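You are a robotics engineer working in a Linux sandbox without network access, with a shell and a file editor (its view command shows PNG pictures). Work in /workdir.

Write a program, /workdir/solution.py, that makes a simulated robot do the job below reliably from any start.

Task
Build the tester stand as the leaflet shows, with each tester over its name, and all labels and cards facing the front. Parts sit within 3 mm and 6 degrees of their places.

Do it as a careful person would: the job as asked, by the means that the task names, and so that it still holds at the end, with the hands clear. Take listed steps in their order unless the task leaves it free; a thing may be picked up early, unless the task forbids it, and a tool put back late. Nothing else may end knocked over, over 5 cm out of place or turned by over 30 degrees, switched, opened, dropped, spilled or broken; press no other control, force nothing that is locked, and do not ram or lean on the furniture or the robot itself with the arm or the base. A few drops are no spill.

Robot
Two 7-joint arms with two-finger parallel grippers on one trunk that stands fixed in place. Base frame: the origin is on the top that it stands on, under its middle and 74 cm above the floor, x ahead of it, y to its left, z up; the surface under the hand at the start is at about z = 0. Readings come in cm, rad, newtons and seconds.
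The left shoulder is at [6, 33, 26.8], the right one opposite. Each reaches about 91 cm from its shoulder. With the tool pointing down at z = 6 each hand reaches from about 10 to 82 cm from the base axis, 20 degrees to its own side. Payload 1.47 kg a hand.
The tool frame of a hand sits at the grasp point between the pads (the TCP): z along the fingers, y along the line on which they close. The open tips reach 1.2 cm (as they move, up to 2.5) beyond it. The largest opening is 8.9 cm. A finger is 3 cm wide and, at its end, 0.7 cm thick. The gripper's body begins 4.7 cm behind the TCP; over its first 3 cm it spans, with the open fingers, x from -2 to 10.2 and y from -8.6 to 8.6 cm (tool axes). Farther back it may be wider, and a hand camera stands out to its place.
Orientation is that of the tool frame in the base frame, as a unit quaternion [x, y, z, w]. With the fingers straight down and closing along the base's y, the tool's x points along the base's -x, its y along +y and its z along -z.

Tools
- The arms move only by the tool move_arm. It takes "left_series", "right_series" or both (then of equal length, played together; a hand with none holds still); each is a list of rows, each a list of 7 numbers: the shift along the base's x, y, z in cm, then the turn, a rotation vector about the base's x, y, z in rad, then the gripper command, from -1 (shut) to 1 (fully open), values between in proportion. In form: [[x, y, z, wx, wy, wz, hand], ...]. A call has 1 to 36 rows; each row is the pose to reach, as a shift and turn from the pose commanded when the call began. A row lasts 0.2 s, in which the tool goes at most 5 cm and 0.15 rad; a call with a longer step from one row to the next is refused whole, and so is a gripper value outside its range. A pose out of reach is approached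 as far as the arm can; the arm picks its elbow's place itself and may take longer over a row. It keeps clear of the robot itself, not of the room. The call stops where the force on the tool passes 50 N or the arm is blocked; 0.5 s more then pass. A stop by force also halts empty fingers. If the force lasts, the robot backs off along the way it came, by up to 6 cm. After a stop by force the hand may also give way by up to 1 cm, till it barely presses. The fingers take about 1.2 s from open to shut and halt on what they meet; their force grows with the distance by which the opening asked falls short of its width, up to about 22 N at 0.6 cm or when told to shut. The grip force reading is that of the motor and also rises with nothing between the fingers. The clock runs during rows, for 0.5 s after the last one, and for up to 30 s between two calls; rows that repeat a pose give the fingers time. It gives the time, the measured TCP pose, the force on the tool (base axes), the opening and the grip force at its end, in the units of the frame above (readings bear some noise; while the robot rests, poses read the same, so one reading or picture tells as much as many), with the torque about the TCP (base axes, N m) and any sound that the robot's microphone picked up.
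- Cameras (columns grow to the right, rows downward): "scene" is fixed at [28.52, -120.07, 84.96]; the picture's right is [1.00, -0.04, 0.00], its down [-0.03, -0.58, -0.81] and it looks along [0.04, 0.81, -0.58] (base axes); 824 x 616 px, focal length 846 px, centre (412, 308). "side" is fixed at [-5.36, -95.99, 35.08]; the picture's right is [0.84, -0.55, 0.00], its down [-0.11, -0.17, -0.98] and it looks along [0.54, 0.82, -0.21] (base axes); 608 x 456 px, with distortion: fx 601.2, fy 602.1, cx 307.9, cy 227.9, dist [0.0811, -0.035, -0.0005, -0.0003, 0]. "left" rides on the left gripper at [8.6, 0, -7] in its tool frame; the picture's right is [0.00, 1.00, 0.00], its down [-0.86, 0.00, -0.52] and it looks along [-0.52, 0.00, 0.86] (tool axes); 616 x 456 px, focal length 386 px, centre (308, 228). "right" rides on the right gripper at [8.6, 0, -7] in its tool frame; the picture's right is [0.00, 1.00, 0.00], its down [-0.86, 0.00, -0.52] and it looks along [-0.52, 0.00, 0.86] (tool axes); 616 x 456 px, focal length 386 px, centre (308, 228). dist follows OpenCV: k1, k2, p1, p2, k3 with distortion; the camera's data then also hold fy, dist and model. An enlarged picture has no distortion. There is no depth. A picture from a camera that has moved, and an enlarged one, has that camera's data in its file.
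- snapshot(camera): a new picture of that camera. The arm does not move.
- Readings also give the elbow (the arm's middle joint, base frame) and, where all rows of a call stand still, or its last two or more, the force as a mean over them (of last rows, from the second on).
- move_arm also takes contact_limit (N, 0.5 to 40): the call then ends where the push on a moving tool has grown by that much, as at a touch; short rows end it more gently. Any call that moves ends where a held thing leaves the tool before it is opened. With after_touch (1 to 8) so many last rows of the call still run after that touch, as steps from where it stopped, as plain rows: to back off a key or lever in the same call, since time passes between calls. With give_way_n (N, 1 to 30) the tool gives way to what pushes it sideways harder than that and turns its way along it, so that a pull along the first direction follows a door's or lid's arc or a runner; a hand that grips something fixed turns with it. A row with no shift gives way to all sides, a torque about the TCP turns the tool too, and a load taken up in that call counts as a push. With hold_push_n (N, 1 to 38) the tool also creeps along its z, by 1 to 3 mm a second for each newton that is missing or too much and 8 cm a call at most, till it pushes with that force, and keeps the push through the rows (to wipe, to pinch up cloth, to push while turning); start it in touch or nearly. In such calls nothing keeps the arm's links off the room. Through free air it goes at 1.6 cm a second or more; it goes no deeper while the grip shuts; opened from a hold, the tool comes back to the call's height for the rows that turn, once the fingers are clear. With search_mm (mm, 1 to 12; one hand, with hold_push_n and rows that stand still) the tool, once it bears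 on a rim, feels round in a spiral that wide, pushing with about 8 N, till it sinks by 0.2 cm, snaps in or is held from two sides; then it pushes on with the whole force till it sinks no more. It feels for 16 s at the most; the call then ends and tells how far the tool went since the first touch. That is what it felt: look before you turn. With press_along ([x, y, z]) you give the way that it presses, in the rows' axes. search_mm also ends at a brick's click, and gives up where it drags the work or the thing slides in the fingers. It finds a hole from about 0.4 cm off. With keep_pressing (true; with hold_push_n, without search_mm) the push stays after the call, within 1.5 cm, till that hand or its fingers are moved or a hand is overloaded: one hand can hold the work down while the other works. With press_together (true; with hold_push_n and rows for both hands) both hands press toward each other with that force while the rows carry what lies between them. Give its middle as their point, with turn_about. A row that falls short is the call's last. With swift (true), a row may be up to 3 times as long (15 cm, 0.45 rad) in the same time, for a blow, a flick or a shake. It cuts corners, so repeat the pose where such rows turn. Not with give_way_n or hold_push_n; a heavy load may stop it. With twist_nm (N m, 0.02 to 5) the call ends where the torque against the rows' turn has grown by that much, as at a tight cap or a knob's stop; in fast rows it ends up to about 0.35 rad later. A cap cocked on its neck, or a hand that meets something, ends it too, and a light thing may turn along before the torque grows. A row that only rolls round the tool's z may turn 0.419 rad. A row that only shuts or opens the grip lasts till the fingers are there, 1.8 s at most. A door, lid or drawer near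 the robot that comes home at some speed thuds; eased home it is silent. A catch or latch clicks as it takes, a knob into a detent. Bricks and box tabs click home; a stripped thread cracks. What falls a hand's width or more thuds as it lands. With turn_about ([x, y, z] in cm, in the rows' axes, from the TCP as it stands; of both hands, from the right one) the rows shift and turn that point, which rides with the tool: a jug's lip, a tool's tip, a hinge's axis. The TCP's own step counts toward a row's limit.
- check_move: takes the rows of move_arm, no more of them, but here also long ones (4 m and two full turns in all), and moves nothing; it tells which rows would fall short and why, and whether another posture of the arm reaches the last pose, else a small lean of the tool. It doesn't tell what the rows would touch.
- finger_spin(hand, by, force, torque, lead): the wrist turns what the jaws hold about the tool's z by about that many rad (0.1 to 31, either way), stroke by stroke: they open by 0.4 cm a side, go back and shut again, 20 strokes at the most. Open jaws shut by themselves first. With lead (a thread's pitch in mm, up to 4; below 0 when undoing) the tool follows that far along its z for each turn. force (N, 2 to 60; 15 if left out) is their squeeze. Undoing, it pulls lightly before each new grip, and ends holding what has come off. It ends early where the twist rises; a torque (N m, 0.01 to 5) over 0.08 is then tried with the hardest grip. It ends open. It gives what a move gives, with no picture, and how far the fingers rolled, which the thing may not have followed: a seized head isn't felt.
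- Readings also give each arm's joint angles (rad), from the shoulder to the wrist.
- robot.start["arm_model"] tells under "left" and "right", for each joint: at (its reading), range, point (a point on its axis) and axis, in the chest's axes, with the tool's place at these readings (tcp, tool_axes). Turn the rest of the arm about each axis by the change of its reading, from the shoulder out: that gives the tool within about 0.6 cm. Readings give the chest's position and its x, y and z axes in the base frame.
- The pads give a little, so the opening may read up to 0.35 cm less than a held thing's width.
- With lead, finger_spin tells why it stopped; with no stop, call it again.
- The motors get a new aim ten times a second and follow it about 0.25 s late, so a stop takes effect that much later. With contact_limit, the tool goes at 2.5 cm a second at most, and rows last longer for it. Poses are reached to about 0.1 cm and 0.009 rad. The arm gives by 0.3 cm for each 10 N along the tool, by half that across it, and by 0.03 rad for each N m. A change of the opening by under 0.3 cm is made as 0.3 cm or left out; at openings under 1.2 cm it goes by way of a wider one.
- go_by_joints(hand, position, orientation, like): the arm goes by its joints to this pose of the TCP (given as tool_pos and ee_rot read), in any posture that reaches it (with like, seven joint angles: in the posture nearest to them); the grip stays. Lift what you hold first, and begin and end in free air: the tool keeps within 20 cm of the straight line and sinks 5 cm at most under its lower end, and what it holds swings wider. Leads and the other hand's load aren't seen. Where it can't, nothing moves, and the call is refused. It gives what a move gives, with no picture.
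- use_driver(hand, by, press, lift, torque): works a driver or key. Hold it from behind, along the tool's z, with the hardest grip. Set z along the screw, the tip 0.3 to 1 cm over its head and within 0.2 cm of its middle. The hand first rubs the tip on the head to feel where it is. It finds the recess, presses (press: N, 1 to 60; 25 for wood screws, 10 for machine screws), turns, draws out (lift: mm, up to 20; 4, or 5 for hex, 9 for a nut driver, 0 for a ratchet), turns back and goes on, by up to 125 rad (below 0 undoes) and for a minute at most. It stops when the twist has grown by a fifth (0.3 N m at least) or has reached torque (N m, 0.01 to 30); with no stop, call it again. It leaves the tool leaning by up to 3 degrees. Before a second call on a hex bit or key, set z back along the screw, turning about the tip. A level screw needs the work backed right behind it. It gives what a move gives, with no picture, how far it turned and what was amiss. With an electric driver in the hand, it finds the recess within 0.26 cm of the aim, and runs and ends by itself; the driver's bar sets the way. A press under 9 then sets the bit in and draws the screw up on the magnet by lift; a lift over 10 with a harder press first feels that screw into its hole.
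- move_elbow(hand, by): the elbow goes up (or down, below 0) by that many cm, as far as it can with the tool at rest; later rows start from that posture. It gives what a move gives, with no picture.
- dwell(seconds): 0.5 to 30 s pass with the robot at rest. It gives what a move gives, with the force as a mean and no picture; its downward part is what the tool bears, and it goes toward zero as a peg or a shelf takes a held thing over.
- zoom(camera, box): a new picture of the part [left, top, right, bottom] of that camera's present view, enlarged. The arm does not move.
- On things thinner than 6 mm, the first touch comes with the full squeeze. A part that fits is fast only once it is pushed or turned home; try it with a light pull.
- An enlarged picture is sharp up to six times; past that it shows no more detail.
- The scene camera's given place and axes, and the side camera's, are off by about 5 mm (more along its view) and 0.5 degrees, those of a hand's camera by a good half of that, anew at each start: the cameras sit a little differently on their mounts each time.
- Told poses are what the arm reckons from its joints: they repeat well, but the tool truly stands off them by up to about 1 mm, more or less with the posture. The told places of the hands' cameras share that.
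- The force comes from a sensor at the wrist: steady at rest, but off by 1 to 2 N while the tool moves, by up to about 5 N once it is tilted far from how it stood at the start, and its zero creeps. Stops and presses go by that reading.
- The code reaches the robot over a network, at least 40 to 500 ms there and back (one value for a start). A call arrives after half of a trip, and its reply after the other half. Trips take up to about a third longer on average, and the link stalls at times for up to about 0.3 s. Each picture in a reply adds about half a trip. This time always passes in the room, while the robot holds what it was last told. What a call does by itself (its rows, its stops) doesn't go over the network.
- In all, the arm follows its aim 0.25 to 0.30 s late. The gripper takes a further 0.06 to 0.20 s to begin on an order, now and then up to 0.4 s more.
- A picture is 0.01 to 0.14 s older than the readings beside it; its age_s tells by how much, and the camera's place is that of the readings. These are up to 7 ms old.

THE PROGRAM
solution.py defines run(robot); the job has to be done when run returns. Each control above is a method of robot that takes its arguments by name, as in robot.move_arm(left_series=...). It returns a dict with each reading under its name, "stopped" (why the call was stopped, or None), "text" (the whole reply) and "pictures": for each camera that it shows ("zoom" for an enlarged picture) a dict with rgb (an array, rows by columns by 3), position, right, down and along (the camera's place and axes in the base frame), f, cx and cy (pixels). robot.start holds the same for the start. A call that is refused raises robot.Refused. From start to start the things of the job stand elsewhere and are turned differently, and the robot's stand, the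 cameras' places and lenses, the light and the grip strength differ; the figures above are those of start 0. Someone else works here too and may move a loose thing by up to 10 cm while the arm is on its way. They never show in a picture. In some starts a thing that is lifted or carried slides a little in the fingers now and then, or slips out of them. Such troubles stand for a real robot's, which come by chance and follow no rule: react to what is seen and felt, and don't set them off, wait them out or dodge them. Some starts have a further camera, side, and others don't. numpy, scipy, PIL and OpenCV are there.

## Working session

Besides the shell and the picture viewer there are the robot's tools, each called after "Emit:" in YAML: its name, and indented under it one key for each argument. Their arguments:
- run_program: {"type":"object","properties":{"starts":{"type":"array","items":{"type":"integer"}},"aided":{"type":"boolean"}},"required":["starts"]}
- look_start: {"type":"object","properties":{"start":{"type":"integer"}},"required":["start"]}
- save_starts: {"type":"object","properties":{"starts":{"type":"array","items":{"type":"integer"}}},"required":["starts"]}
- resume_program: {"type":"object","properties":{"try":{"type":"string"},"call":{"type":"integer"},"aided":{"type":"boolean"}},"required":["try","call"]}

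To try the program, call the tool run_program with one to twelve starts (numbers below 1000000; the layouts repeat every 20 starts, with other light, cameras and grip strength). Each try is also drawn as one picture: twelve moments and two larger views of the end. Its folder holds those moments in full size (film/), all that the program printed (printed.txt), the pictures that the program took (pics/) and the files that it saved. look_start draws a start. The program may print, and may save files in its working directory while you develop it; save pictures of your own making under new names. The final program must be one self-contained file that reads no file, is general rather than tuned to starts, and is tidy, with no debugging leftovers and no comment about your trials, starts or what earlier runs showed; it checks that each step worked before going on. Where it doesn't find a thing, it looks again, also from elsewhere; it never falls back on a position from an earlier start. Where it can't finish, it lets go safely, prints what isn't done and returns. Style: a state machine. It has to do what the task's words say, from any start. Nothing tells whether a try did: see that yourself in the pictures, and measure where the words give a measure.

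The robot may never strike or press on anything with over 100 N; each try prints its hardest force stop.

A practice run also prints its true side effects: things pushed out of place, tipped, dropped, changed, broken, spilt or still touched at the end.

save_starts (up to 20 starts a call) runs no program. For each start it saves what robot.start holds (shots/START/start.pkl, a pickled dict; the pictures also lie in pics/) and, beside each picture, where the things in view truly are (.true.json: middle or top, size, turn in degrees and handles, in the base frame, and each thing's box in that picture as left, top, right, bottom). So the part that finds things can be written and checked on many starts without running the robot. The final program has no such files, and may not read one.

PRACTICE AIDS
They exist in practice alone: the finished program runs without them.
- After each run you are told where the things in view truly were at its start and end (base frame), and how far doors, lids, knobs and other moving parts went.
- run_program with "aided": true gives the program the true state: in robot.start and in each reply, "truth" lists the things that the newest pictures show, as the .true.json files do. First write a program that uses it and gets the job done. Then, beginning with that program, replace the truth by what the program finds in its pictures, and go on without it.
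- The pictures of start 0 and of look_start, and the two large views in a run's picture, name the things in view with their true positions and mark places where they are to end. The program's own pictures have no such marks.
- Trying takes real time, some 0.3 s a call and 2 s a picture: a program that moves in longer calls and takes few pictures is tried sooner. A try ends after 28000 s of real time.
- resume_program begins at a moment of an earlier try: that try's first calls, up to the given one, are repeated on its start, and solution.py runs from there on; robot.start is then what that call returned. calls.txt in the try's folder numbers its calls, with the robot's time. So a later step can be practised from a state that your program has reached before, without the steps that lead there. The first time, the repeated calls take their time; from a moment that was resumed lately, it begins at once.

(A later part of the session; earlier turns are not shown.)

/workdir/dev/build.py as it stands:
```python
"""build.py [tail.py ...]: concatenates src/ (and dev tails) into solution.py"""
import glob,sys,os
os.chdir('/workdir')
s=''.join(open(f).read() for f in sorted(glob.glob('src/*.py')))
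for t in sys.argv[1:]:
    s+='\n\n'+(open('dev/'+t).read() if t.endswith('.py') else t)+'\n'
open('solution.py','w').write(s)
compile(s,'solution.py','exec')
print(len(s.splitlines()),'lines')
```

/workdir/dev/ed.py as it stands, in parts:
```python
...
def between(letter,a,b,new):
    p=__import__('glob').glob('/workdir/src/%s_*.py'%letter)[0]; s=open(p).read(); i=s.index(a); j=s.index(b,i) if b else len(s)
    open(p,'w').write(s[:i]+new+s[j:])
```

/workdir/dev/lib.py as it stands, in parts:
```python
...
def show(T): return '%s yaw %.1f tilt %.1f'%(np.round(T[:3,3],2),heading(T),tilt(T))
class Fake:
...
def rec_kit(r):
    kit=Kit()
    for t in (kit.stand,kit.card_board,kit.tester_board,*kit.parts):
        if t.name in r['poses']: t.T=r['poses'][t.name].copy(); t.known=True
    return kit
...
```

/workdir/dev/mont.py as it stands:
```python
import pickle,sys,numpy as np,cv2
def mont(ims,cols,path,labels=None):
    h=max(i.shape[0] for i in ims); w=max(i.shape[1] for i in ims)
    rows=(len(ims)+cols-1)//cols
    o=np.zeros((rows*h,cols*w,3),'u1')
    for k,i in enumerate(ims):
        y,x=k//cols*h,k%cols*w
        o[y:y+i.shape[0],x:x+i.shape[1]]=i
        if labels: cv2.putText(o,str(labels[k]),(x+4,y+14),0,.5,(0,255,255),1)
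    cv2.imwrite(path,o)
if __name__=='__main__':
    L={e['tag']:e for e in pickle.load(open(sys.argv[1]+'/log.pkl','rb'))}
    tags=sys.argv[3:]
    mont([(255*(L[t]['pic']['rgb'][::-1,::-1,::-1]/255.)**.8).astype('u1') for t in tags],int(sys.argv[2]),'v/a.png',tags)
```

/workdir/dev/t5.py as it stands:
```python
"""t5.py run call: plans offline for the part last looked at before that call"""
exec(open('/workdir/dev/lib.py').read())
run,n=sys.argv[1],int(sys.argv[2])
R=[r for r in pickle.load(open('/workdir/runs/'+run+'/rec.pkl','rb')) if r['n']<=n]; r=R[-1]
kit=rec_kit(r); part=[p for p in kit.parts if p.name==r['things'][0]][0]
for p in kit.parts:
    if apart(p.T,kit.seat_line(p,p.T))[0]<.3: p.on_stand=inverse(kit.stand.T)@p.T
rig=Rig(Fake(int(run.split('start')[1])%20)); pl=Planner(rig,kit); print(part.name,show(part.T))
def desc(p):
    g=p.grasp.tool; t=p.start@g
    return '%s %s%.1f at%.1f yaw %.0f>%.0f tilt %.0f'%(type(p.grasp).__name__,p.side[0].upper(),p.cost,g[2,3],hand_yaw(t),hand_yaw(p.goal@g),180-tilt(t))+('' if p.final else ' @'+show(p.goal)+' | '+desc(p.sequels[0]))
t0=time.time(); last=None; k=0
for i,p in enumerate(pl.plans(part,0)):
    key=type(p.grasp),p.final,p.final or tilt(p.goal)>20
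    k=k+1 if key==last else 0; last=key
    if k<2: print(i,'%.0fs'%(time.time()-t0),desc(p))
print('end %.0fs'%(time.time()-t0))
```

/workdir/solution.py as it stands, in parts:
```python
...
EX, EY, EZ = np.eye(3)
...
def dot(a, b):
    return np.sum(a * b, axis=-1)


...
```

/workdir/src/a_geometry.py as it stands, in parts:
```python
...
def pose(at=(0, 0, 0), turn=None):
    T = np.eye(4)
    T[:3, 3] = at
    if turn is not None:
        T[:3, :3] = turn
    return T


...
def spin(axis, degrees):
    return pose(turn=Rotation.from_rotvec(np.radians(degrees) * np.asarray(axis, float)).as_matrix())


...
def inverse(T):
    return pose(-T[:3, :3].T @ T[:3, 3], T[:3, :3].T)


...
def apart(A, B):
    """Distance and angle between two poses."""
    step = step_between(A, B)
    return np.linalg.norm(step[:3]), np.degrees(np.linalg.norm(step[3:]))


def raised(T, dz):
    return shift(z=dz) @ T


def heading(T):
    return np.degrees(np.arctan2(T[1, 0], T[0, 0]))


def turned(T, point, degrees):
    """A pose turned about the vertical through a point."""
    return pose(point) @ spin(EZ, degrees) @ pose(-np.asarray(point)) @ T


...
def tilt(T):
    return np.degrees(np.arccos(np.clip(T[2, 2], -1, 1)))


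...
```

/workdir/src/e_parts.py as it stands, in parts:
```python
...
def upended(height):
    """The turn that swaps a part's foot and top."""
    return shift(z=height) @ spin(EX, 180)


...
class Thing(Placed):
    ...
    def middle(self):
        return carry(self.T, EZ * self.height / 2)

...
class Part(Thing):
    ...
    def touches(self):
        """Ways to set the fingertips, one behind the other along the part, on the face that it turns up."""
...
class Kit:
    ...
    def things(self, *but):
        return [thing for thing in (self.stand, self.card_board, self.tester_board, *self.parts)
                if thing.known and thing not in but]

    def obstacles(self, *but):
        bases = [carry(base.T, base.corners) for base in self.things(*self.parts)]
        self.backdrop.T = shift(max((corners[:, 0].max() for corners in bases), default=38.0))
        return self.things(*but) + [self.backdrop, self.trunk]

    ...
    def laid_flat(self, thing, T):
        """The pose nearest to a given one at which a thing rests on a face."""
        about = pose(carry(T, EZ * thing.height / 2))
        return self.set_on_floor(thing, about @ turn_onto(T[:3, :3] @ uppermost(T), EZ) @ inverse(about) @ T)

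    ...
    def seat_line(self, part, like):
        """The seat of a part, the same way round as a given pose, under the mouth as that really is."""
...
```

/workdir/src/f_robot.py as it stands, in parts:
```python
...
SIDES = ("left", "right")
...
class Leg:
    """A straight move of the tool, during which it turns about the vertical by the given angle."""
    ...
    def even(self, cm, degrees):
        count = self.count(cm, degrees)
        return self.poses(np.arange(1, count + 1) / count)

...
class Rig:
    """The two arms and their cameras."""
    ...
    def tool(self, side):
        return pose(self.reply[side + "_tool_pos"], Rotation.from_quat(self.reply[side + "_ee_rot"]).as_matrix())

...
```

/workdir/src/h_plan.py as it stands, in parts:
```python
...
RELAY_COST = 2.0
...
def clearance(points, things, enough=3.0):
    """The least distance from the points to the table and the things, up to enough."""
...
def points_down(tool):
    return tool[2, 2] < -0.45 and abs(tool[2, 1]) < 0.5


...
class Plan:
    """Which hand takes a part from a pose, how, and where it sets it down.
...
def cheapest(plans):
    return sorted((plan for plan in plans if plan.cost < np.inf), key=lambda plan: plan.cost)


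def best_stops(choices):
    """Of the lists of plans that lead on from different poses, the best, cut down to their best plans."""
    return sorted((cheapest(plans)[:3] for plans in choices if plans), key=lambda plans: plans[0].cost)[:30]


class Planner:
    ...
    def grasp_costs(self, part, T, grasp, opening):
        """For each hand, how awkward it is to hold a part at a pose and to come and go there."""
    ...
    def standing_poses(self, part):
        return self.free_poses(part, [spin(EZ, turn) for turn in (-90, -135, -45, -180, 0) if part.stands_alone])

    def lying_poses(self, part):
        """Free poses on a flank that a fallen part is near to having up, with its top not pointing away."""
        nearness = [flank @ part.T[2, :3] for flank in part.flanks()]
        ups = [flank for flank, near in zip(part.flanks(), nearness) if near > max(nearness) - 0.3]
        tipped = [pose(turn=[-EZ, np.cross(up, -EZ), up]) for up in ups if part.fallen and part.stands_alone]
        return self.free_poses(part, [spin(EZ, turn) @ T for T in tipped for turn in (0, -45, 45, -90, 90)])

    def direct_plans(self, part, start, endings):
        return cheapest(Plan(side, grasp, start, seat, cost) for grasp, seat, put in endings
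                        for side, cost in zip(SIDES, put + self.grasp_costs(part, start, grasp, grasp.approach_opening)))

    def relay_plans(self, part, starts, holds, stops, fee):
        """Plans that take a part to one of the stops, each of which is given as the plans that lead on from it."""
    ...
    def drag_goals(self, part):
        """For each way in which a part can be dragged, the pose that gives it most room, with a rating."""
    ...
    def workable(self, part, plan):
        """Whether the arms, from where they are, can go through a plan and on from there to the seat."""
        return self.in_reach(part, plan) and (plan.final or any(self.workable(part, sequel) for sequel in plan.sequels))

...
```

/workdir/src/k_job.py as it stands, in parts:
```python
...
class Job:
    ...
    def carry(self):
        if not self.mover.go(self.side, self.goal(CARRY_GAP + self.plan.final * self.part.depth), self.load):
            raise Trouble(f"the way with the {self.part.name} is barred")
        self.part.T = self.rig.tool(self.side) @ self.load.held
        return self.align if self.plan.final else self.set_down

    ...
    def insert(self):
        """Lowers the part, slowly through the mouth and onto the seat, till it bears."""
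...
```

```bash
cd /workdir && cat dev/lib.py | head -80; cat > dev/t6.py <<'EOF'
exec(open('/workdir/dev/lib.py').read())
run,n=sys.argv[1],int(sys.argv[2])
R=[r for r in pickle.load(open('/workdir/runs/'+run+'/rec.pkl','rb')) if r['n']<=n]; r=R[-1]
kit=rec_kit(r); part=[p for p in kit.parts if p.name==r['things'][0]][0]
for p in kit.parts:
    if apart(p.T,kit.seat_line(p,p.T))[0]<.3: p.on_stand=inverse(kit.stand.T)@p.T
rig=Rig(Fake(int(run.split('start')[1])%20)); pl=Planner(rig,kit); print(part.name,show(part.T),part.T[:3,:3].round(2))
for t in kit.things(): print(t.name,show(t.T))
holds=part.grasps+part.low_grasps
upright=[g for g in holds if points_down(g.tool)]
endings=pl.endings(part,upright); print('endings',len(endings))
sp=list(pl.standing_poses(part)); print('standing poses',len(sp))
standing=best_stops(pl.direct_plans(part,T,endings[:5]) for T in sp); print('standing',len(standing))
print('takes',[(round(g.tool[2,3],1),round(180-tilt(part.T@g.tool))) for g in holds if pl.grasp_costs(part,part.T,g,g.approach_opening).min()<np.inf])
lp=list(pl.lying_poses(part)); print('lying poses',len(lp))
lying=best_stops(pl.relay_plans(part,[T],upright,standing[:6],2)+pl.direct_plans(part,T,endings) for T in lp); print('lying',len(lying))
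print('touches',[(round(180-tilt(part.T@g.tool)),pl.grasp_costs(part,part.T,g,g.width)) for g in part.touches() if pl.grasp_costs(part,part.T,g,g.width).min()<np.inf])
for a,T in pl.drag_goals(part): print('goal %.1f'%a,show(T))
EOF
python3 dev/t6.py 023_start33 661
```

```text
import glob,sys,os,pickle,time,json
exec(compile(''.join(open(f).read() for f in sorted(glob.glob('/workdir/src/*.py'))),'all','exec'))
sys.path.insert(0,'/workdir/dev')
from mont import mont
np.set_printoptions(precision=2,suppress=True,linewidth=170)
def show(T): return '%s yaw %.1f tilt %.1f'%(np.round(T[:3,3],2),heading(T),tilt(T))
class Fake:
    class Refused(Exception): pass
    def __init__(s,n): s.start=pickle.load(open(f'/workdir/shots/{n}/start.pkl','rb'))
    def check_move(s,**k): return {'text':''}
NAMES={'stand':'tester stand','night lotion':'night lotion tester','foot talc':'foot talc tester','hand lotion':'hand lotion tester'}
def truth_kit(n):
    T={}
    for f in glob.glob(f'/workdir/shots/{n}/pics/*.true.json'):
        for t in json.load(open(f))['things']: T[t['name'],tuple(t['centre'])]=t
    kit=Kit()
    posts=sorted((t for t in T.values() if t['name']=='grooved post'),key=lambda t:t['centre'][1])
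    for th in (kit.stand,kit.card_board,kit.tester_board,*kit.parts):
        c=[t for t in T.values() if t['name']==NAMES.get(th.name,th.name)]
        if th in kit.posts: c=posts[kit.posts.index(th):][:1]
        if not c or c[0].get('yaw') is None: continue
        t=c[0]; th.T=pose((*t['centre'][:2],t['foot_top_z'][0]))@spin(EZ,t['yaw']); th.known=True
    return kit
@functools.lru_cache(None)
def pic_map(run):
    calls=[int(l.split()[0]) for l in open(run+'/calls.txt') if l.split()[-1] in('zoom','snapshot')]
    files=sorted((os.path.basename(f)[:-4] for f in glob.glob(run+'/pics/*.png') if not os.path.basename(f).startswith('000')),key=lambda f:int(f.split('_')[0]))
    assert len(calls)==len(files),(len(calls),len(files))
    return dict(zip(calls,files))
def load_pic(run,id):
    id=pic_map(run)[int(id.split('_')[0])]
    j=json.load(open(f'{run}/pics/{id}.json')); j['rgb']=cv2.imread(f'{run}/pics/{id}.png')[:,:,::-1]; return j
def load_view(run,v,with_error=True):
    hands=[Placed(T,gripper_shape(w,n==len(gripper_boxes(3.0)))) for T,w,n in v['hands']]
    for b in v.get('arms',()): a=Arm(b[:2]); a.balls=b; hands.append(a)
    m=Mount(); m.T=v['mount'].copy(); m.white=v.get('white'); o=View(load_pic(run,v['id']),v.get('side'),m,Placed(v['error'].copy()) if with_error else None,hands); o.id=v['id']; o.truth=v['truth']; return o
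def rec_kit(r):
    kit=Kit()
    for t in (kit.stand,kit.card_board,kit.tester_board,*kit.parts):
        if t.name in r['poses']: t.T=r['poses'][t.name].copy(); t.known=True
    return kit
def draw(view,things,others=(),flip=True):
    im=np.ascontiguousarray((255*(view.rgb[:,:,::-1]/255.)**.8).astype('u1'))
    for t in things:
        m=EdgeMatch(view,t,.15,list(things)+list(others))
        if not len(m.local): continue
        close=(m.belief*(np.abs(m.found)<np.maximum(.05*m.scale,1)[:,None])).max(1)
        for p,c in zip(m.pixels,close): cv2.circle(im,(int(p[0]*8),int(p[1]*8)),8,(0,255,0) if c>.4 else (0,0,255),-1,cv2.LINE_AA,3)
    return im[::-1,::-1].copy() if flip else im
def snapshots(run):
    """full snapshots of a run with the last poses known in it"""
    R=pickle.load(open(run+'/rec.pkl','rb')); seen=set(); out=[]
    for r in R:
        for v in r['views']:
            if v['id'] not in seen and 'zoom' not in v['id']: seen.add(v['id']); out.append((r,v))
    return R,out
def whites(run,R):
    kit=rec_kit(R[-1]); W={}
    for side,r in zip(SIDES,[r for r in R if r['tag']=='calibrate']):
        P=carry(kit.stand.T,[(x,y,2.4) for x in(-7,-4,4,7) for y in(-3,3)])
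        W[side]=np.median(np.vstack([sample(w.rgb,w.project(P)[0]) for w in (load_view(run,v) for v in r['views'])]),0)
    return W
hand lotion [ 24.72 -11.14   1.22] yaw 80.4 tilt 90.8 [[ 0.17  0.02  0.99]
 [ 0.99  0.02 -0.17]
 [-0.03  1.   -0.01]]
stand [26.36  2.39 -0.01] yaw -91.9 tilt 0.2
card board [26.42 26.66 -0.1 ] yaw -91.6 tilt 0.1
tester board [ 25.93 -22.8   -0.01] yaw -96.3 tilt 0.2
right post [30.3  -6.89  0.37] yaw -93.1 tilt 0.1
left post [30.92 11.48  0.31] yaw 88.1 tilt 0.2
header card [30.65  2.23  2.35] yaw -92.1 tilt 0.2
plinth [26.2   2.38  1.59] yaw -92.3 tilt 0.2
night lotion [26.22  2.36  3.32] yaw -91.7 tilt 0.4
foot talc [25.97 -4.83  0.92] yaw -91.6 tilt 0.2
hand lotion [ 24.72 -11.14   1.22] yaw 80.4 tilt 90.8
price ticket [20.63 26.82  0.7 ] yaw -91.5 tilt 0.1
endings 57
standing poses 154
standing 30
takes []
lying poses 68
lying 20
touches [(39, array([0.61, 1.24])), (19, array([0.53, 0.8 ])), (39, array([0.48, 1.24])), (39, array([0.44, 1.62])), (19, array([0.73, 1.31])), (39, array([0.28, 1.62])), (2, array([0.74, 0.74])), (19, array([0.52, 0.52])), (39, array([2.33, 2.39])), (2, array([1.16, 1.16])), (19, array([0.52, 0.52])), (39, array([2.25, 2.39]))]
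goal 1.1 [ 26.72 -11.14   1.22] yaw 80.4 tilt 90.8
goal 1.1 [ 26.66 -12.16   1.22] yaw 92.4 tilt 90.8
goal 1.5 [ 26.39 -11.16   1.22] yaw 92.4 tilt 90.8
goal 4.1 [ 20.72 -11.14   1.22] yaw 80.4 tilt 90.8
```

```bash
cd /workdir && ls -la --time-style=full-iso runs/023_*/log.txt runs/022_*/log.txt; tail -qn1 runs/023_*/log.txt; grep -h "FINISH" runs/023_*/log.txt; cat src/g_find.py; cat dev/reach.py
```

```text
-rw-r--r-- 1 agent agent 29317 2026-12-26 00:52:00.513406879 +0000 runs/023_start24/log.txt
-rw-r--r-- 1 agent agent 31764 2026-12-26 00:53:30.673411189 +0000 runs/023_start25/log.txt
-rw-r--r-- 1 agent agent 31090 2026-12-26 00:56:23.133419434 +0000 runs/023_start33/log.txt
END cpu 130 rss 376 MB
END cpu 139 rss 424 MB
END cpu 277 rss 460 MB
#771 t=1029 rt=716 FINISH 
#776 t=1185 rt=805 FINISH 
#811 t=1398 rt=985 FINISH hand lotion


# ---------------------------------------------------------------- finding things

WORK_AREA = np.array([8.0, -62.0]), np.array([48.0, 62.0])
GRID, SEARCH_RADIUS = 0.5, 22.0
DIRECTIONS = 8
TIPS = (15, 30, 42, 54, 64, 73, 82, 90, 98, 107, 118, 135, 180)
INKED, BLANK = 0.045, 0.025


def colour_match(rgb, colour):
    """How well shares of white match a colour, in light or shade."""
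    level = np.maximum(rgb.max(axis=-1), 0.02)
    tint = np.linalg.norm(rgb / level[..., None] - np.divide(colour, max(colour)), axis=-1)
    return np.exp(-0.5 * ((tint / 0.14) ** 2 + (np.log(level / max(colour)) / 0.6) ** 2))


def in_sight(view, points, others):
    seen = view.within(view.project(points)[0], 2)
    for other in [*view.limbs, *others]:
        seen &= ~other.hides(points, view.eye, 0.05)
    return seen


def has_colours(views, thing, others):
    """Whether the pictures have a thing's colours where they should."""
    matches = []
    for view in views if thing.colours else ():
        local = thing.shape.surface(carry(inverse(thing.T), view.eye))
        local = local[in_sight(view, carry(thing.T, local), [other for other in others if isinstance(other, Part)])]
        rgb = sample(view.blurred(1.4), view.project(carry(thing.T, local))[0]) / view.mount.white
        matches += list(np.max([colour_match(rgb, colour) * shown for colour, shown in thing.paint(local)], axis=0))
    return len(matches) < 3 or np.mean(matches) > 0.25


def direction_bins(normals):
    return np.arctan2(normals[..., 1], normals[..., 0]) / np.pi * DIRECTIONS


def edge_nearness(view, known):
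    """For each direction, how near each pixel is to an edge across it that no known thing explains."""
    image = 16 * np.sqrt(cv2.GaussianBlur(view.rgb, (0, 0), 1.0))
    slopes = np.stack([cv2.Sobel(image, cv2.CV_32F, 1, 0), cv2.Sobel(image, cv2.CV_32F, 0, 1)])
    strongest = np.linalg.norm(slopes, axis=0).argmax(axis=-1)
    dx, dy = np.take_along_axis(slopes, strongest[None, ..., None], -1)[..., 0]
    edges = cv2.Canny(dx.astype(np.int16), dy.astype(np.int16), 10, 22, L2gradient=True)
    for thing in known:
        for pixel in EdgeMatch(view, thing, 0.2, known).pixels:
            cv2.circle(edges, [int(v + 0.5) for v in pixel], 2, 0, -1)
    direction, near = direction_bins(np.dstack([dx, dy])), []
    for k in range(DIRECTIONS):
        across = np.abs((direction - k + DIRECTIONS / 2) % DIRECTIONS - DIRECTIONS / 2) < 1
        distance = cv2.distanceTransform(np.uint8(~((edges > 0) & across)), cv2.DIST_L2, 3)
        near.append(np.exp(-0.5 * (np.minimum(distance, 20) / 2.5) ** 2))
    return np.array(near) - 0.4 * np.mean(near, axis=0)


class Clues:
    """Rates how well one picture shows a thing at a pose T, moved by each of many shifts."""

    def __init__(self, view, thing, known):
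        self.view, self.thing, self.nearness = view, thing, edge_nearness(view, known)
        self.matches = {colour: colour_match(view.blurred(1.4) / view.mount.white, colour) for colour in thing.colours}

    def pixels(self, points, shifts):
        """Rows and columns of the shifted points, and which of them are in the picture."""
        camera = self.view.camera
        x, y, z = np.float32(carry(inverse(camera), points).T)[:, None] + np.float32(shifts @ camera[:3, :3]).T[..., None]
        scale = np.float32(self.view.f) / np.maximum(z, 1)
        column, row = ((v * scale + float(middle + 0.5)).astype(np.int32) for v, middle in zip((x, y), self.view.centre))
        inside = (column > 0) & (column < self.view.size[0]) & (row > 0) & (row < self.view.size[1])
        return row * inside, column * inside, inside

    def colour(self, T, shifts):
        if not self.matches:
            return np.ones(len(shifts))
        local = self.thing.shape.surface(carry(inverse(T), self.view.eye))
        row, column, inside = self.pixels(carry(T, local), shifts)
        likeness = np.max([self.matches[colour][row, column] * shown for colour, shown in self.thing.paint(local)], axis=0)
        return np.minimum(1, 1.5 * (likeness * inside).sum(axis=1) / max(len(local), 1))

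    def outline(self, T, shifts):
        local, across, weight = self.thing.shape.contour(carry(inverse(T), self.view.eye), self.view.f)
        some = np.searchsorted(np.cumsum(weight), (np.arange(60) + 0.5) / 60 * weight.sum())
        direction = np.round(direction_bins(across[some] @ T[:3, :3].T @ self.view.camera[:3, :3])).astype(int)
        row, column, inside = self.pixels(carry(T, local[some]), shifts)
        return (self.nearness[direction % DIRECTIONS, row, column] * inside).mean(axis=1)


class Terrain:
    """The heights of what a part may come to rest on, or against, around a place."""

    CELL, CELLS = 0.25, 300

    def __init__(self, middle, things):
        self.middle, self.heights = middle[:2], np.zeros((self.CELLS, self.CELLS), np.float32)
        boxes = [carry(thing.T, box_corners(*box)) for thing in things for box in thing.shape.boxes]
        for corners in sorted(boxes, key=lambda corners: corners[:, 2].max()):
            outline = cv2.convexHull(self.cells(corners[:, :2] - self.middle) + self.CELLS // 2)
            cv2.fillConvexPoly(self.heights, outline, float(corners[:, 2].max()))
        self.beside = cv2.dilate(self.heights, np.ones((5, 5), np.uint8))

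    def cells(self, offsets):
        return np.round(offsets / self.CELL).astype(np.int32)

    def rests(self, thing, T, offsets):
        """Of the level offsets from a pose T, those at which a thing is at rest, each with the height for that."""
        skin = carry(T, thing.skin) - (*self.middle, 0)
        skin = skin[np.argsort(skin[:, 2])]
        tiles = np.round(skin[:, :2] / max(1.2, thing.height / 7))
        under = skin[np.unique(tiles, axis=0, return_index=True)[1]]
        index = ((self.cells(offsets) + self.CELLS // 2) @ [1, self.CELLS])[:, None] + self.cells(under[:, :2]) @ [1, self.CELLS]
        height = (self.heights.take(index) - np.float32(under[:, 2])).max(axis=1)
        touches = height[:, None] + np.float32(under[:, 2]) - self.beside.take(index) < 0.6
        along = under[:, :2] @ unit(T[:2, 2])
        steady = touches[:, along < 0.3].any(axis=1) & touches[:, along > -0.3].any(axis=1)
        return np.c_[offsets, height][steady]


def attitudes(thing, fallen):
    """The ways in which a thing may be turned, with its middle over the origin."""
    if not isinstance(thing, Part):
        return [spin(EZ, yaw) for yaw in range(-132, -47, 3) if not fallen]
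    if fallen:
        rolls = (0, 90)[:len(thing.flanks()) // 2]
        turns = [spin(EZ, yaw) @ spin(EX, tip) @ spin(EZ, roll)
                 for yaw, tip, roll in itertools.product(range(0, 360, 8), TIPS, rolls)
                 if tip <= 90 or not thing.reversible]
    else:
        turns = [spin(EZ, yaw) for yaw in range(0, 180, 12) if thing.stands_alone]
    return [turn @ shift(z=-thing.height / 2) for turn in turns]


def guesses(views, thing, kit, near, fallen):
    """The poses around a place at which the pictures seem to show a thing, the likeliest first."""
    known = kit.things(thing)
    clues, terrain = [Clues(view, thing, known) for view in views], Terrain(near, known)
    steps = np.arange(-SEARCH_RADIUS, SEARCH_RADIUS + GRID, GRID)
    offsets = np.array(list(itertools.product(steps, steps)))
    offsets = offsets[np.all((offsets + near[:2] > WORK_AREA[0]) & (offsets + near[:2] < WORK_AREA[1]), axis=1)]
    rated = []
    for T in (shift(*near[:2]) @ T for T in attitudes(thing, fallen)):
        shifts = terrain.rests(thing, T, offsets) if isinstance(thing, Part) else np.pad(offsets, ((0, 0), (0, 1)))
        colour = np.mean([clue.colour(T, shifts) for clue in clues], axis=0)
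        shifts, colour = shifts[colour > 0.35], colour[colour > 0.35]
        if len(shifts):
            scores = colour * np.mean([clue.outline(T, shifts) for clue in clues], axis=0)
            rated += [(scores[i], pose(shifts[i]) @ T) for i in np.argsort(-scores)[:6]]
    taken = []
    for score, T in sorted(rated, key=lambda entry: -entry[0]):
        if score > 0.15 and all(thing.displacement(T, other) > 0.9 for other in taken):
            taken.append(T)
            yield T


def ink(view, part, others):
    """The contrast of fine detail on the face that a part turns to the camera; None if it is hidden."""
    eye = carry(inverse(part.T), view.eye)
    points = carry(part.T, part.label_points(-np.sign(eye[1]), 64))
    seen = in_sight(view, points.reshape(-1, 3), others).reshape(64, 64)
    seen = cv2.erode(np.uint8(seen), np.ones((9, 9), np.uint8)) > 0
    if seen.mean() < 0.4 or abs(unit(eye - EZ * part.height / 2)[1]) < 0.15:
        return None
    face = np.log(sample(view.blurred(0.7), view.project(points)[0]).mean(axis=-1) + 10)
    detail = cv2.GaussianBlur(face, (0, 0), 1.2) - cv2.GaussianBlur(face, (0, 0), 1.2, sigmaY=5)
    return np.percentile(np.abs(detail[seen]), 80)


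def shows_print(view, part, others):
    """Whether the face that a part turns to the camera bears its writing; None if that is unclear."""
    contrast = ink(view, part, others)
    return None if contrast is None or BLANK < contrast < INKED else bool(contrast >= INKED)
import glob,json,time
NAMES={'stand':'tester stand','night lotion':'night lotion tester','foot talc':'foot talc tester','hand lotion':'hand lotion tester'}
exec(open('/workdir/dev/lib.py').read().split("NAMES=")[1].split('\n',1)[1].split('@functools')[0])
OUT=open('reach.txt','w')
def desc(p):
    g=p.grasp.tool
    return '%s%.1f %.0f>%.0f/%.0f'%(p.side[0].upper(),p.cost,hand_yaw(p.start@g),hand_yaw(p.goal@g),np.degrees(np.arcsin(-g[2,0])))+('' if p.final else '@(%.0f,%.0f)'%tuple(p.goal[:2,3]))
def run(robot):
    job=Job(robot); rig=job.rig
    for s in SIDES: job.mover.park(s)
    for n in LAYOUTS:
        kit=truth_kit(n); pl=Planner(rig,kit); o=[]
        for part in kit.parts:
            k=0
            while part.known and (ONLY is None or part.name in ONLY):
                for i,p in enumerate(pl.plans(part,k)):
                    if pl.workable(part,p): break
                else: o.append(part.name[:2]+' NONE'); break
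                o.append('%s[%d] %s'%(part.name[:2],i,desc(p)) if i or not p.final else '.'); k+=1
                if p.final or k>2: break
                part.T=p.goal
            part.known=True; part.on_stand=part.seat; kit.follow_stand()
        print(n,' '.join(o),file=OUT,flush=True)ls: cannot access 'runs/022_*/log.txt': No such file or directory
```

```bash
cd /workdir && python3 dev/build.py reach.py "LAYOUTS=range(20); ONLY=None"
```

```text
2363 lines
```

Emit:
run_program:
  starts: [0]
  aided: true

```text
start 0: the program ran to its end; ended at 417 s after 606 calls; force stops 0; side effects: none; picture: runs/028_start0/film.png
truly, at the start (base frame, cm): tester stand middle [27.4, -1.3, 1.2], turned -88.0 degrees; plinth middle [25.0, -17.7, 2.2], turned -179.0 degrees; night lotion tester middle [36.3, -28.3, 5.9], turned -90.0 degrees; hand lotion tester middle [26.7, -28.3, 5.4], turned -90.0 degrees; foot talc tester middle [36.3, -19.0, 4.8], turned -90.0 degrees; grooved post middle [31.0, 35.4, 5.8], turned -93.0 degrees; grooved post middle [30.3, 22.4, 5.8], turned -93.0 degrees; header card middle [37.3, 28.5, 9.3], turned -93.0 degrees; price ticket middle [25.4, 29.2, 2.7], turned -93.0 degrees; tester board middle [31.5, -23.5, 0.3], turned -90.0 degrees; tester stand leaflet middle [60.8, -35.9, 13.3], turned -92.0 degrees; baby t-shirt middle [54.1, 3.0, 3.8], its own corners (two of the hem, then the upper outer ends) [[49.3, -0.6, 0.6], [52.6, 0.8, 0.6], [62.3, -2.1, 1.1], [50.5, 12.2, 0.5]], the middle of its top edge [62.2, 7.5, 1.1], 24% lying open; card board middle [31.2, 28.9, 1.9], turned -93.0 degrees; linen basket middle [53.5, 4.0, 3.5], turned -90.0 degrees
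truly, at the end (base frame, cm): tester stand middle [27.4, -1.3, 1.2], turned -88.0 degrees; plinth middle [25.0, -17.7, 2.2], turned -179.0 degrees; night lotion tester middle [36.3, -28.3, 5.9], turned -90.0 degrees; hand lotion tester middle [26.7, -28.3, 5.4], turned -90.0 degrees; foot talc tester middle [36.3, -19.0, 4.8], turned -90.0 degrees; grooved post middle [31.0, 35.4, 5.8], turned -93.0 degrees; grooved post middle [30.3, 22.4, 5.8], turned -93.0 degrees; header card middle [37.3, 28.5, 9.3], turned -93.0 degrees; pump head middle [31.0, -72.0, 18.9], turned -90.0 degrees; screw collar middle [31.0, -70.0, 13.5], turned -90.0 degrees; lotion pump middle [31.0, -70.0, 12.0], turned -90.0 degrees; bulk lotion bottle middle [31.0, -70.0, 6.9], turned -90.0 degrees; tester stand leaflet middle [60.8, -35.9, 13.3], turned -92.0 degrees; card board middle [31.2, 28.9, 1.9], turned -93.0 degrees
```

```bash
cd /workdir && cat runs/028_start0/reach.txt; python3 dev/build.py dbg.py
```

```text
0 . . . . . . . .
1 . . . . ni[2] R3.0 0>-7/15 fo[0] R4.0 -141>180/-0@(14,20) . . .
2 . . . . . . . .
3 . . . . . fo[0] L3.9 -34>90/-0@(32,-19) . ha[0] L3.1 -180>90/-0@(14,-14) . .
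4 . . . . . ha[14] L4.1 86>45/-30@(28,-29) . .
5 . . . . ni[0] R2.4 -93>-0/-0@(28,-15) . . ha[0] L3.1 5>0/-0@(32,-6) . pr[19] L6.0 -90>-89/7
6 . . . pl[0] L3.8 148>45/-15@(18,-20) . . . ha[0] L4.0 -180>-135/25@(22,29) ha[2] R1.4 45>-7/30 .
7 . . . . . . ha[0] L3.1 172>135/-0@(28,-16) . .
8 . . . . ni[0] R2.4 137>135/-0@(32,-7) . . . .
9 . . . . . . ha[0] L3.4 89>-0/-15@(19,-21) . .
10 . . . . . . ha[0] R3.3 -180>135/15@(32,-35) . .
11 . . . . . . ha[0] L3.6 -75>-135/20@(30,-24) . .
12 . . . pl[0] L3.3 5>-45/-0@(28,-20) . . . ha[0] L3.3 83>90/-15@(37,-25) . .
13 . le[1] L2.5 89>-92/-45 . . . . ha[0] L3.3 79>45/-15@(28,-16) . .
14 . . . . . . . .
15 . . . . . . . .
16 . . . . . . . .
17 . . . . . fo[0] L3.1 167>-45/-0@(28,-21) . ha[0] L3.2 -179>90/-0@(14,-12) . .
18 . . . pl[0] L3.3 1>-135/-0@(20,-16) . . . ha[1] R3.3 -176>135/15@(33,-34) . .
19 . . . . . . . .
2443 lines
```

```bash
cd /workdir && cat dev/ed.py && python3 - <<'EOF'
import sys; sys.path.insert(0,'dev')
from ed import *
between('h','    def drag_goals(self, part):','    def workable(self, part, plan):','''    def drag_ways(self, part):
        """Straight and curved ways on which a part can be dragged without meeting anything, in steps of 1 cm."""
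        things = self.kit.obstacles(part)

        def room(T):
            return clearance(carry(raised(T, 0.3), part.skin), things, 0.3)

        least = min(room(part.T), 0.25) - 0.1
        square = heading(self.kit.stand.T) + np.arange(0, 360, 30)
        for direction, swerve in itertools.product(square, (0, -3, 3, -7, 7)):
            way = (pose(spin(EZ, direction)[:3, 0] * distance) @ turned(part.T, part.middle(), swerve * min(distance, 8))
                   for distance in range(1, 17))
            yield list(itertools.takewhile(lambda T: room(T) > least, way))

    def drag_goals(self, part, holds):
        """The poses that a part can be dragged to, those first at which it is easily gripped from above."""
        flat, rated = self.kit.laid_flat(part, part.T), []
        probes = [grasp for grasp in holds if tilt(flat @ grasp.tool) > 170]
        for way in self.drag_ways(part):
            for distance, T in list(enumerate(way, 1))[3::3]:
                flat = self.kit.laid_flat(part, T)
                cost = min((grasp.cost + self.grasp_costs(part, flat, grasp, grasp.approach_opening).min()
                            for grasp in probes), default=np.inf)
                if cost < np.inf and clearance(carry(raised(flat, 0.3), part.skin), self.kit.things(part), 0.3) > 0.15:
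                    rated.append((cost + 0.2 * distance + apart(part.T, T)[1] / 60 + 2 * apart(T, flat)[0], T))
        return [T for _, T in sorted(rated, key=lambda entry: entry[0])]

    def drag_plans(self, part, holds, onward):
        """Plans that drag a part out of a tight spot, to a pose from which onward has plans for it."""
        touches = [(touch, touch.cost + self.grasp_costs(part, part.T, touch, touch.width)) for touch in part.touches()]
        touches = sorted((entry for entry in touches if entry[1].min() < np.inf), key=lambda entry: entry[1].min())[:8]
        for goal in self.drag_goals(part, holds)[:12] if touches else ():
            found, sequels = [], cheapest(onward(self.kit.laid_flat(part, goal)))[:6]
            for touch, costs in touches if sequels else ():
                way = Leg(part.T @ touch.tool, goal @ touch.tool).even(3, 20)
                costs = costs + np.max([self.grasp_costs(part, T @ inverse(touch.tool), touch, touch.width) for T in way], 0)
                found += [Plan(side, touch, part.T, goal, cost, sequels) for side, cost in zip(SIDES, costs)]
            yield from cheapest(found)[:4]

    def plans(self, part, relays):
        """All ways to get a part to its seat or nearer to it, the best first, given the relays that it has had."""
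        self.costs.clear()
        holds = part.grasps + part.low_grasps * part.fallen
        upright = [grasp for grasp in holds if points_down(grasp.tool)]
        endings, fee = self.endings(part, upright), RELAY_COST * (1 + 2 * relays)

        def alike(T):
            return [T] + [T @ upended(part.height)] * (part.reversible and part.fallen)

        def seating(T):
            return cheapest(plan for start in alike(T) for plan in self.direct_plans(part, start, endings))

        def erecting(T, stops):
            return self.relay_plans(part, alike(T), upright, stops, fee)

        def shifting(T, stops):
            return self.relay_plans(part, alike(T), holds, stops, fee)

        direct, limit = seating(part.T), fee + 1 + min((put.min() for _, _, put in endings), default=0)
        yield from [plan for plan in direct if plan.cost < limit][:8]
        standing = best_stops(self.direct_plans(part, T, endings[:5]) for T in self.standing_poses(part))
        yield from cheapest(direct + erecting(part.T, standing))[:60]
        lying = best_stops(seating(T) + erecting(T, standing[:6]) for T in self.lying_poses(part))
        yield from shifting(part.T, lying)[:30]
        if part.fallen or part is self.kit.plinth:
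            yield from self.drag_plans(part, holds, lambda T: seating(T) + erecting(T, standing[:6]) + shifting(T, lying[:6]))

''')
EOF
python3 dev/t5.py 023_start33 661
```

```text
def sub(path,a,b,cnt=1):
    path=path if '/' in path else __import__('glob').glob('/workdir/src/%s_*.py'%path)[0]
    s=open(path).read(); assert a in s,(path,a); open(path,'w').write(s.replace(a,b) if cnt==0 else s.replace(a,b,cnt))

def between(letter,a,b,new):
    p=__import__('glob').glob('/workdir/src/%s_*.py'%letter)[0]; s=open(p).read(); i=s.index(a); j=s.index(b,i) if b else len(s)
    open(p,'w').write(s[:i]+new+s[j:])
hand lotion [ 24.72 -11.14   1.22] yaw 80.4 tilt 90.8
end 42s
```

```bash
cd /workdir && sed -i '$d' dev/t6.py && cat >> dev/t6.py <<'EOF'
for w in pl.drag_ways(part):
    if len(w)>3: print(len(w),show(w[-1]))
for T in pl.drag_goals(part,holds)[:5]: print('goal',show(T))
EOF
python3 dev/t6.py 023_start33 661 | tail -n +18
```

```text
takes []
lying poses 68
lying 20
touches [(39, array([0.61, 1.24])), (19, array([0.53, 0.8 ])), (39, array([0.48, 1.24])), (39, array([0.44, 1.62])), (19, array([0.73, 1.31])), (39, array([0.28, 1.62])), (2, array([0.74, 0.74])), (19, array([0.52, 0.52])), (39, array([2.33, 2.39])), (2, array([1.16, 1.16])), (19, array([0.52, 0.52])), (39, array([2.25, 2.39]))]
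5 [ 19.73 -10.97   1.22] yaw 80.4 tilt 90.8
```

```bash
cd /workdir && python3 - <<'EOF'
import sys; sys.path.insert(0,'dev')
from ed import *
between('h','    def drag_ways(self, part):','    def drag_plans(self, part, holds, onward):','''    def drag_room(self, part, T):
        """Below 0 where a dragged part would do more than brush against something."""
        return clearance(carry(T, part.skin * (0.75, 0.75, 1)), self.kit.obstacles(part), 0.05)

    def drag_ways(self, part):
        """Straight and curved ways on which a part can be dragged, in steps of 1 cm."""
        least = self.drag_room(part, part.T) - 0.05
        for direction, swerve in itertools.product(range(0, 360, 30), (0, -1, 1, -3, 3, -7, 7)):
            along = (self.kit.stand.T @ spin(EZ, direction))[:3, 0] * (1, 1, 0)
            way = (pose(along * cm) @ turned(part.T, part.middle(), swerve * min(cm, 8)) for cm in range(1, 17))
            yield list(itertools.takewhile(lambda T: self.drag_room(part, T) > least, way))

    def drag_goals(self, part, holds):
        """The poses that a part can be dragged to, those first at which it is easily gripped from above."""
        flat, rated = self.kit.laid_flat(part, part.T), []
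        probes = [grasp for grasp in holds if tilt(flat @ grasp.tool) > 170]
        for T in (T for way in self.drag_ways(part) for T in way[3::3]):
            flat = self.kit.laid_flat(part, T)
            costs = [grasp.cost + self.grasp_costs(part, flat, grasp, grasp.approach_opening).min() for grasp in probes]
            if min(costs, default=np.inf) < np.inf and self.drag_room(part, flat) > 0:
                rated.append((min(costs) + np.dot(apart(part.T, T), (0.2, 0.015)) + 2 * apart(T, flat)[0], T))
        return [T for _, T in sorted(rated, key=lambda entry: entry[0])]

''')
EOF
time python3 dev/t6.py 023_start33 661 | tail -n +21; python3 dev/t5.py 023_start33 661
```

```text
touches [(39, array([0.61, 1.24])), (19, array([0.53, 0.8 ])), (39, array([0.48, 1.24])), (39, array([0.44, 1.62])), (19, array([0.73, 1.31])), (39, array([0.28, 1.62])), (2, array([0.74, 0.74])), (19, array([0.52, 0.52])), (39, array([2.33, 2.39])), (2, array([1.16, 1.16])), (19, array([0.52, 0.52])), (39, array([2.25, 2.39]))]
11 [ 13.73 -10.77   1.22] yaw 80.4 tilt 90.8
6 [ 18.84 -10.44   1.22] yaw 74.4 tilt 90.8
16 [  8.67 -11.27   1.22] yaw 88.4 tilt 90.8
5 [ 19.68 -12.24   1.22] yaw 95.4 tilt 90.8
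goal [ 14.73 -10.8    1.22] yaw 80.4 tilt 90.8
goal [ 14.66 -11.48   1.22] yaw 88.4 tilt 90.8
goal [ 11.67 -11.38   1.22] yaw 88.4 tilt 90.8
goal [  8.67 -11.27   1.22] yaw 88.4 tilt 90.8
hand lotion [ 24.72 -11.14   1.22] yaw 80.4 tilt 90.8
0 45s Touch L1.6 at4.9 yaw 80>80 tilt 19 @[ 14.73 -10.8    1.22] yaw 80.4 tilt 90.8 | Grasp L10.2 at1.5 yaw 170>-45 tilt 0 @[ 31.31 -24.13   1.71] yaw -135.0 tilt 90.0 | Grasp R5.4 at9.6 yaw -45>-45 tilt 45 @[ 23.37 -16.19   0.6 ] yaw -135.0 tilt 0.0 | Grasp R0.9 at8.2 yaw -45>-2 tilt 35
1 45s Touch L2.0 at7.0 yaw 80>80 tilt 19 @[ 14.73 -10.8    1.22] yaw 80.4 tilt 90.8 | Grasp L10.2 at1.5 yaw 170>-45 tilt 0 @[ 31.31 -24.13   1.71] yaw -135.0 tilt 90.0 | Grasp R5.4 at9.6 yaw -45>-45 tilt 45 @[ 23.37 -16.19   0.6 ] yaw -135.0 tilt 0.0 | Grasp R0.9 at8.2 yaw -45>-2 tilt 35
end 50s
real	0m44.190s
user	0m43.933s
sys	0m0.098s
```

```bash
cd /workdir && python3 dev/build.py dbg.py
```

```text
2447 lines
```

Emit:
run_program:
  starts: [15,16,17,19]
  aided: true

```text
start 15: the program ran to its end; ended at 925 s after 650 calls; force stops 0; side effects: none; picture: runs/029_start15/film.png
truly, at the start (base frame, cm): tester stand middle [27.1, -9.4, 1.2], turned -86.0 degrees; plinth middle [17.1, -27.3, 2.1], turned 135.0 degrees; night lotion tester middle [30.6, -36.2, 5.9], turned -33.0 degrees; hand lotion tester middle [24.1, -38.4, 5.4], turned 135.0 degrees; foot talc tester middle [31.4, -29.3, 4.8], turned -89.0 degrees; grooved post middle [25.2, 25.2, 5.8], turned -90.0 degrees; grooved post middle [25.2, 12.2, 5.8], turned -90.0 degrees; header card middle [31.9, 18.7, 9.3], turned -90.0 degrees; price ticket middle [19.9, 18.7, 2.7], turned -90.0 degrees; tester stand leaflet middle [50.8, -45.2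, 13.3], turned -99.0 degrees; baby t-shirt middle [49.1, -7.0, 3.8], its own corners (two of the hem, then the upper outer ends) [[44.3, -10.6, 0.6], [47.6, -9.2, 0.6], [57.3, -12.1, 1.1], [45.5, 2.2, 0.5]], the middle of its top edge [57.2, -2.5, 1.1], 24% lying open; linen basket middle [48.5, -6.0, 3.5], turned -90.0 degrees; tester board middle [26.7, -33.9, 0.3], turned -89.0 degrees; card board middle [25.7, 18.7, 1.9], turned -90.0 degrees
truly, at the end (base frame, cm): tester stand middle [27.1, -9.4, 1.2], turned -86.0 degrees; plinth middle [26.9, -9.4, 3.2], turned -86.0 degrees; night lotion tester middle [27.0, -9.4, 8.6], turned -84.0 degrees; hand lotion tester middle [26.4, -2.2, 5.7], turned -85.0 degrees; foot talc tester middle [27.4, -16.6, 5.1], turned -86.0 degrees; grooved post middle [30.7, 0.0, 5.4], turned -86.0 degrees; grooved post middle [32.0, -18.2, 5.4], turned -85.0 degrees; header card middle [31.4, -9.1, 10.9], turned -86.0 degrees; price ticket middle [22.6, -9.8, 3.1], turned -86.0 degrees; tester stand leaflet middle [50.8, -45.2, 13.3], turned -99.0 degrees; pump head middle [26.0, -82.0, 18.9], turned -90.0 degrees; screw collar middle [26.0, -80.0, 13.5], turned -90.0 degrees; lotion pump middle [26.0, -80.0, 12.0], turned -90.0 degrees; tester board middle [26.7, -33.9, 0.3], turned -89.0 degrees
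The tester stand is built.

start 16: the program ran to its end; ended at 980 s after 664 calls; force stops 0; side effects: none; picture: runs/029_start16/film.png
truly, at the start (base frame, cm): tester stand middle [28.5, 5.4, 1.2], turned -79.0 degrees; plinth middle [22.6, -17.0, 2.2], turned 15.0 degrees; night lotion tester middle [36.3, -23.3, 5.9], turned -90.0 degrees; hand lotion tester middle [28.6, -24.5, 5.4], turned 79.0 degrees; foot talc tester middle [34.4, -15.3, 4.8], turned 45.0 degrees; grooved post middle [31.0, 38.0, 5.8], turned -90.0 degrees; grooved post middle [31.0, 25.0, 5.8], turned -90.0 degrees; header card middle [37.7, 31.5, 9.3], turned -90.0 degrees; price ticket middle [25.7, 31.5, 2.7], turned -90.0 degrees; card board middle [31.5, 31.5, 1.9], turned -90.0 degrees; baby t-shirt middle [54.1, 8.0, 3.8], its own corners (two of the hem, then the upper outer ends) [[49.3, 4.4, 0.6], [52.6, 5.8, 0.6], [62.3, 2.9, 1.1], [50.5, 17.2, 0.5]], the middle of its top edge [62.2, 12.5, 1.1], 24% lying open; tester board middle [31.5, -18.5, 0.3], turned -90.0 degrees; linen basket middle [53.5, 9.0, 3.5], turned -90.0 degrees; tester stand leaflet middle [56.5, -31.6, 13.3], turned -102.0 degrees
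truly, at the end (base frame, cm): tester stand middle [28.5, 5.4, 1.2], turned -79.0 degrees; plinth middle [28.3, 5.4, 3.2], turned -79.0 degrees; night lotion tester middle [28.3, 5.4, 8.6], turned -80.0 degrees; hand lotion tester middle [26.9, 12.4, 5.7], turned -79.0 degrees; foot talc tester middle [29.7, -1.7, 5.1], turned -77.0 degrees; grooved post middle [30.8, 15.2, 5.4], turned -79.0 degrees; grooved post middle [34.4, -2.7, 5.4], turned -79.0 degrees; header card middle [32.6, 6.3, 10.9], turned -79.0 degrees; price ticket middle [24.2, 4.5, 3.1], turned -79.0 degrees; pump head middle [31.0, -67.0, 18.9], turned -90.0 degrees; screw collar middle [31.0, -65.0, 13.5], turned -90.0 degrees; lotion pump middle [31.0, -65.0, 12.0], turned -90.0 degrees; bulk lotion bottle middle [31.0, -65.0, 6.9], turned -90.0 degrees; tester stand leaflet middle [56.5, -31.6, 13.3], turned -102.0 degrees; card board middle [31.5, 31.5, 1.9], turned -90.0 degrees
The tester stand is built.

start 17: the program ran to its end; ended at 1431 s after 830 calls; force stops 0; side effects: none; picture: runs/029_start17/film.png
truly, at the start (base frame, cm): tester stand middle [22.6, 1.6, 1.2], turned -84.0 degrees; plinth middle [20.6, -16.3, 2.2], turned -116.0 degrees; night lotion tester middle [28.0, -29.2, 5.9], turned -121.0 degrees; hand lotion tester middle [19.9, -28.2, 5.4], turned -89.0 degrees; foot talc tester middle [27.9, -17.6, 4.8], turned 77.0 degrees; grooved post middle [26.2, 32.4, 5.8], turned -91.0 degrees; grooved post middle [26.0, 19.4, 5.8], turned -91.0 degrees; header card middle [32.8, 25.8, 9.3], turned -91.0 degrees; price ticket middle [20.8, 26.0, 2.7], turned -91.0 degrees; baby t-shirt middle [49.1, 3.0, 3.8], its own corners (two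 of the hem, then the upper outer ends) [[44.3, -0.6, 0.6], [47.6, 0.8, 0.6], [57.3, -2.1, 1.1], [45.5, 12.2, 0.5]], the middle of its top edge [57.2, 7.5, 1.1], 24% lying open; tester stand leaflet middle [53.6, -36.8, 13.3], turned -78.0 degrees; linen basket middle [48.5, 4.0, 3.5], turned -90.0 degrees; tester board middle [24.6, -23.4, 0.3], turned -89.0 degrees; card board middle [26.6, 25.9, 1.9], turned -91.0 degrees
truly, at the end (base frame, cm): tester stand middle [22.6, 1.6, 1.2], turned -84.0 degrees; plinth middle [22.3, 1.6, 3.2], turned 96.0 degrees; night lotion tester middle [22.3, 1.7, 8.6], turned -85.0 degrees; hand lotion tester middle [21.6, 8.7, 5.7], turned -85.0 degrees; foot talc tester middle [23.2, -5.6, 5.1], turned -83.0 degrees; grooved post middle [25.8, 11.2, 5.4], turned -84.0 degrees; grooved post middle [27.7, -7.1, 5.4], turned -85.0 degrees; header card middle [26.8, 2.0, 10.9], turned -84.0 degrees; price ticket middle [18.3, 1.1, 3.1], turned -84.0 degrees; pump head middle [26.0, -72.0, 18.9], turned -90.0 degrees; screw collar middle [26.0, -70.0, 13.5], turned -90.0 degrees; lotion pump middle [26.0, -70.0, 12.0], turned -90.0 degrees; tester stand leaflet middle [53.6, -36.8, 13.3], turned -78.0 degrees; bulk lotion bottle middle [26.0, -70.0, 6.9], turned -90.0 degrees
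Trouble: the left hand was stopped on its way: fell short.
Trouble: the left hand was stopped on its way: stopped in row 14 (left hand): the held thing left the tool; the commanded pose is now the measured one.
The tester stand is built.

start 19: the program ran to its end; ended at 2192 s after 1319 calls; force stops 0; side effects: none; picture: runs/029_start19/film.png
truly, at the start (base frame, cm): tester stand middle [28.3, 0.4, 1.2], turned -86.0 degrees; plinth middle [18.0, -16.9, 2.2], turned -155.0 degrees; night lotion tester middle [29.7, -27.8, 5.9], turned -88.0 degrees; hand lotion tester middle [19.2, -29.4, 5.4], turned 152.0 degrees; foot talc tester middle [29.3, -18.5, 4.8], turned -88.0 degrees; grooved post middle [26.0, 33.0, 5.8], turned -90.0 degrees; grooved post middle [26.0, 20.0, 5.8], turned -90.0 degrees; header card middle [32.7, 26.5, 9.3], turned -90.0 degrees; price ticket middle [20.7, 26.5, 2.7], turned -90.0 degrees; baby t-shirt middle [49.1, 2.9, 3.8], its own corners (two of the hem, then the upper outer ends) [[44.3, -0.6, 0.6], [47.6, 0.8, 0.6], [57.3, -2.1, 1.1], [45.5, 12.2, 0.5]], the middle of its top edge [57.2, 7.4, 1.1], 24% lying open; linen basket middle [48.5, 4.0, 3.5], turned -90.0 degrees; tester stand leaflet middle [50.6, -36.5, 13.3], turned -85.0 degrees; tester board middle [24.7, -23.1, 0.3], turned -88.0 degrees; card board middle [26.5, 26.5, 1.9], turned -90.0 degrees
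truly, at the end (base frame, cm): tester stand middle [28.3, 0.4, 1.2], turned -86.0 degrees; plinth middle [28.0, 0.4, 3.2], turned 94.0 degrees; night lotion tester middle [28.1, 0.5, 8.6], turned -86.0 degrees; hand lotion tester middle [27.6, 7.6, 5.7], turned -85.0 degrees; foot talc tester middle [28.5, -6.8, 5.1], turned -90.0 degrees; grooved post middle [31.8, 9.8, 5.4], turned -85.0 degrees; grooved post middle [33.1, -8.4, 5.4], turned -87.0 degrees; header card middle [32.5, 0.7, 10.9], turned -86.0 degrees; price ticket middle [23.8, 0.1, 3.1], turned -86.0 degrees; pump head middle [26.0, -72.0, 18.9], turned -90.0 degrees; screw collar middle [26.0, -70.0, 13.5], turned -90.0 degrees; lotion pump middle [26.0, -70.0, 12.0], turned -90.0 degrees; tester stand leaflet middle [50.6, -36.5, 13.3], turned -85.0 degrees; bulk lotion bottle middle [26.0, -70.0, 6.9], turned -90.0 degrees
Trouble: the tester board is not to be seen.
Trouble: the tester board is not to be seen.
Trouble: the tester board is not to be seen.
Trouble: the tester board is not to be seen.
Trouble: the tester board is not to be seen.
Trouble: the tester board is not to be seen.
The tester stand is built.
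```

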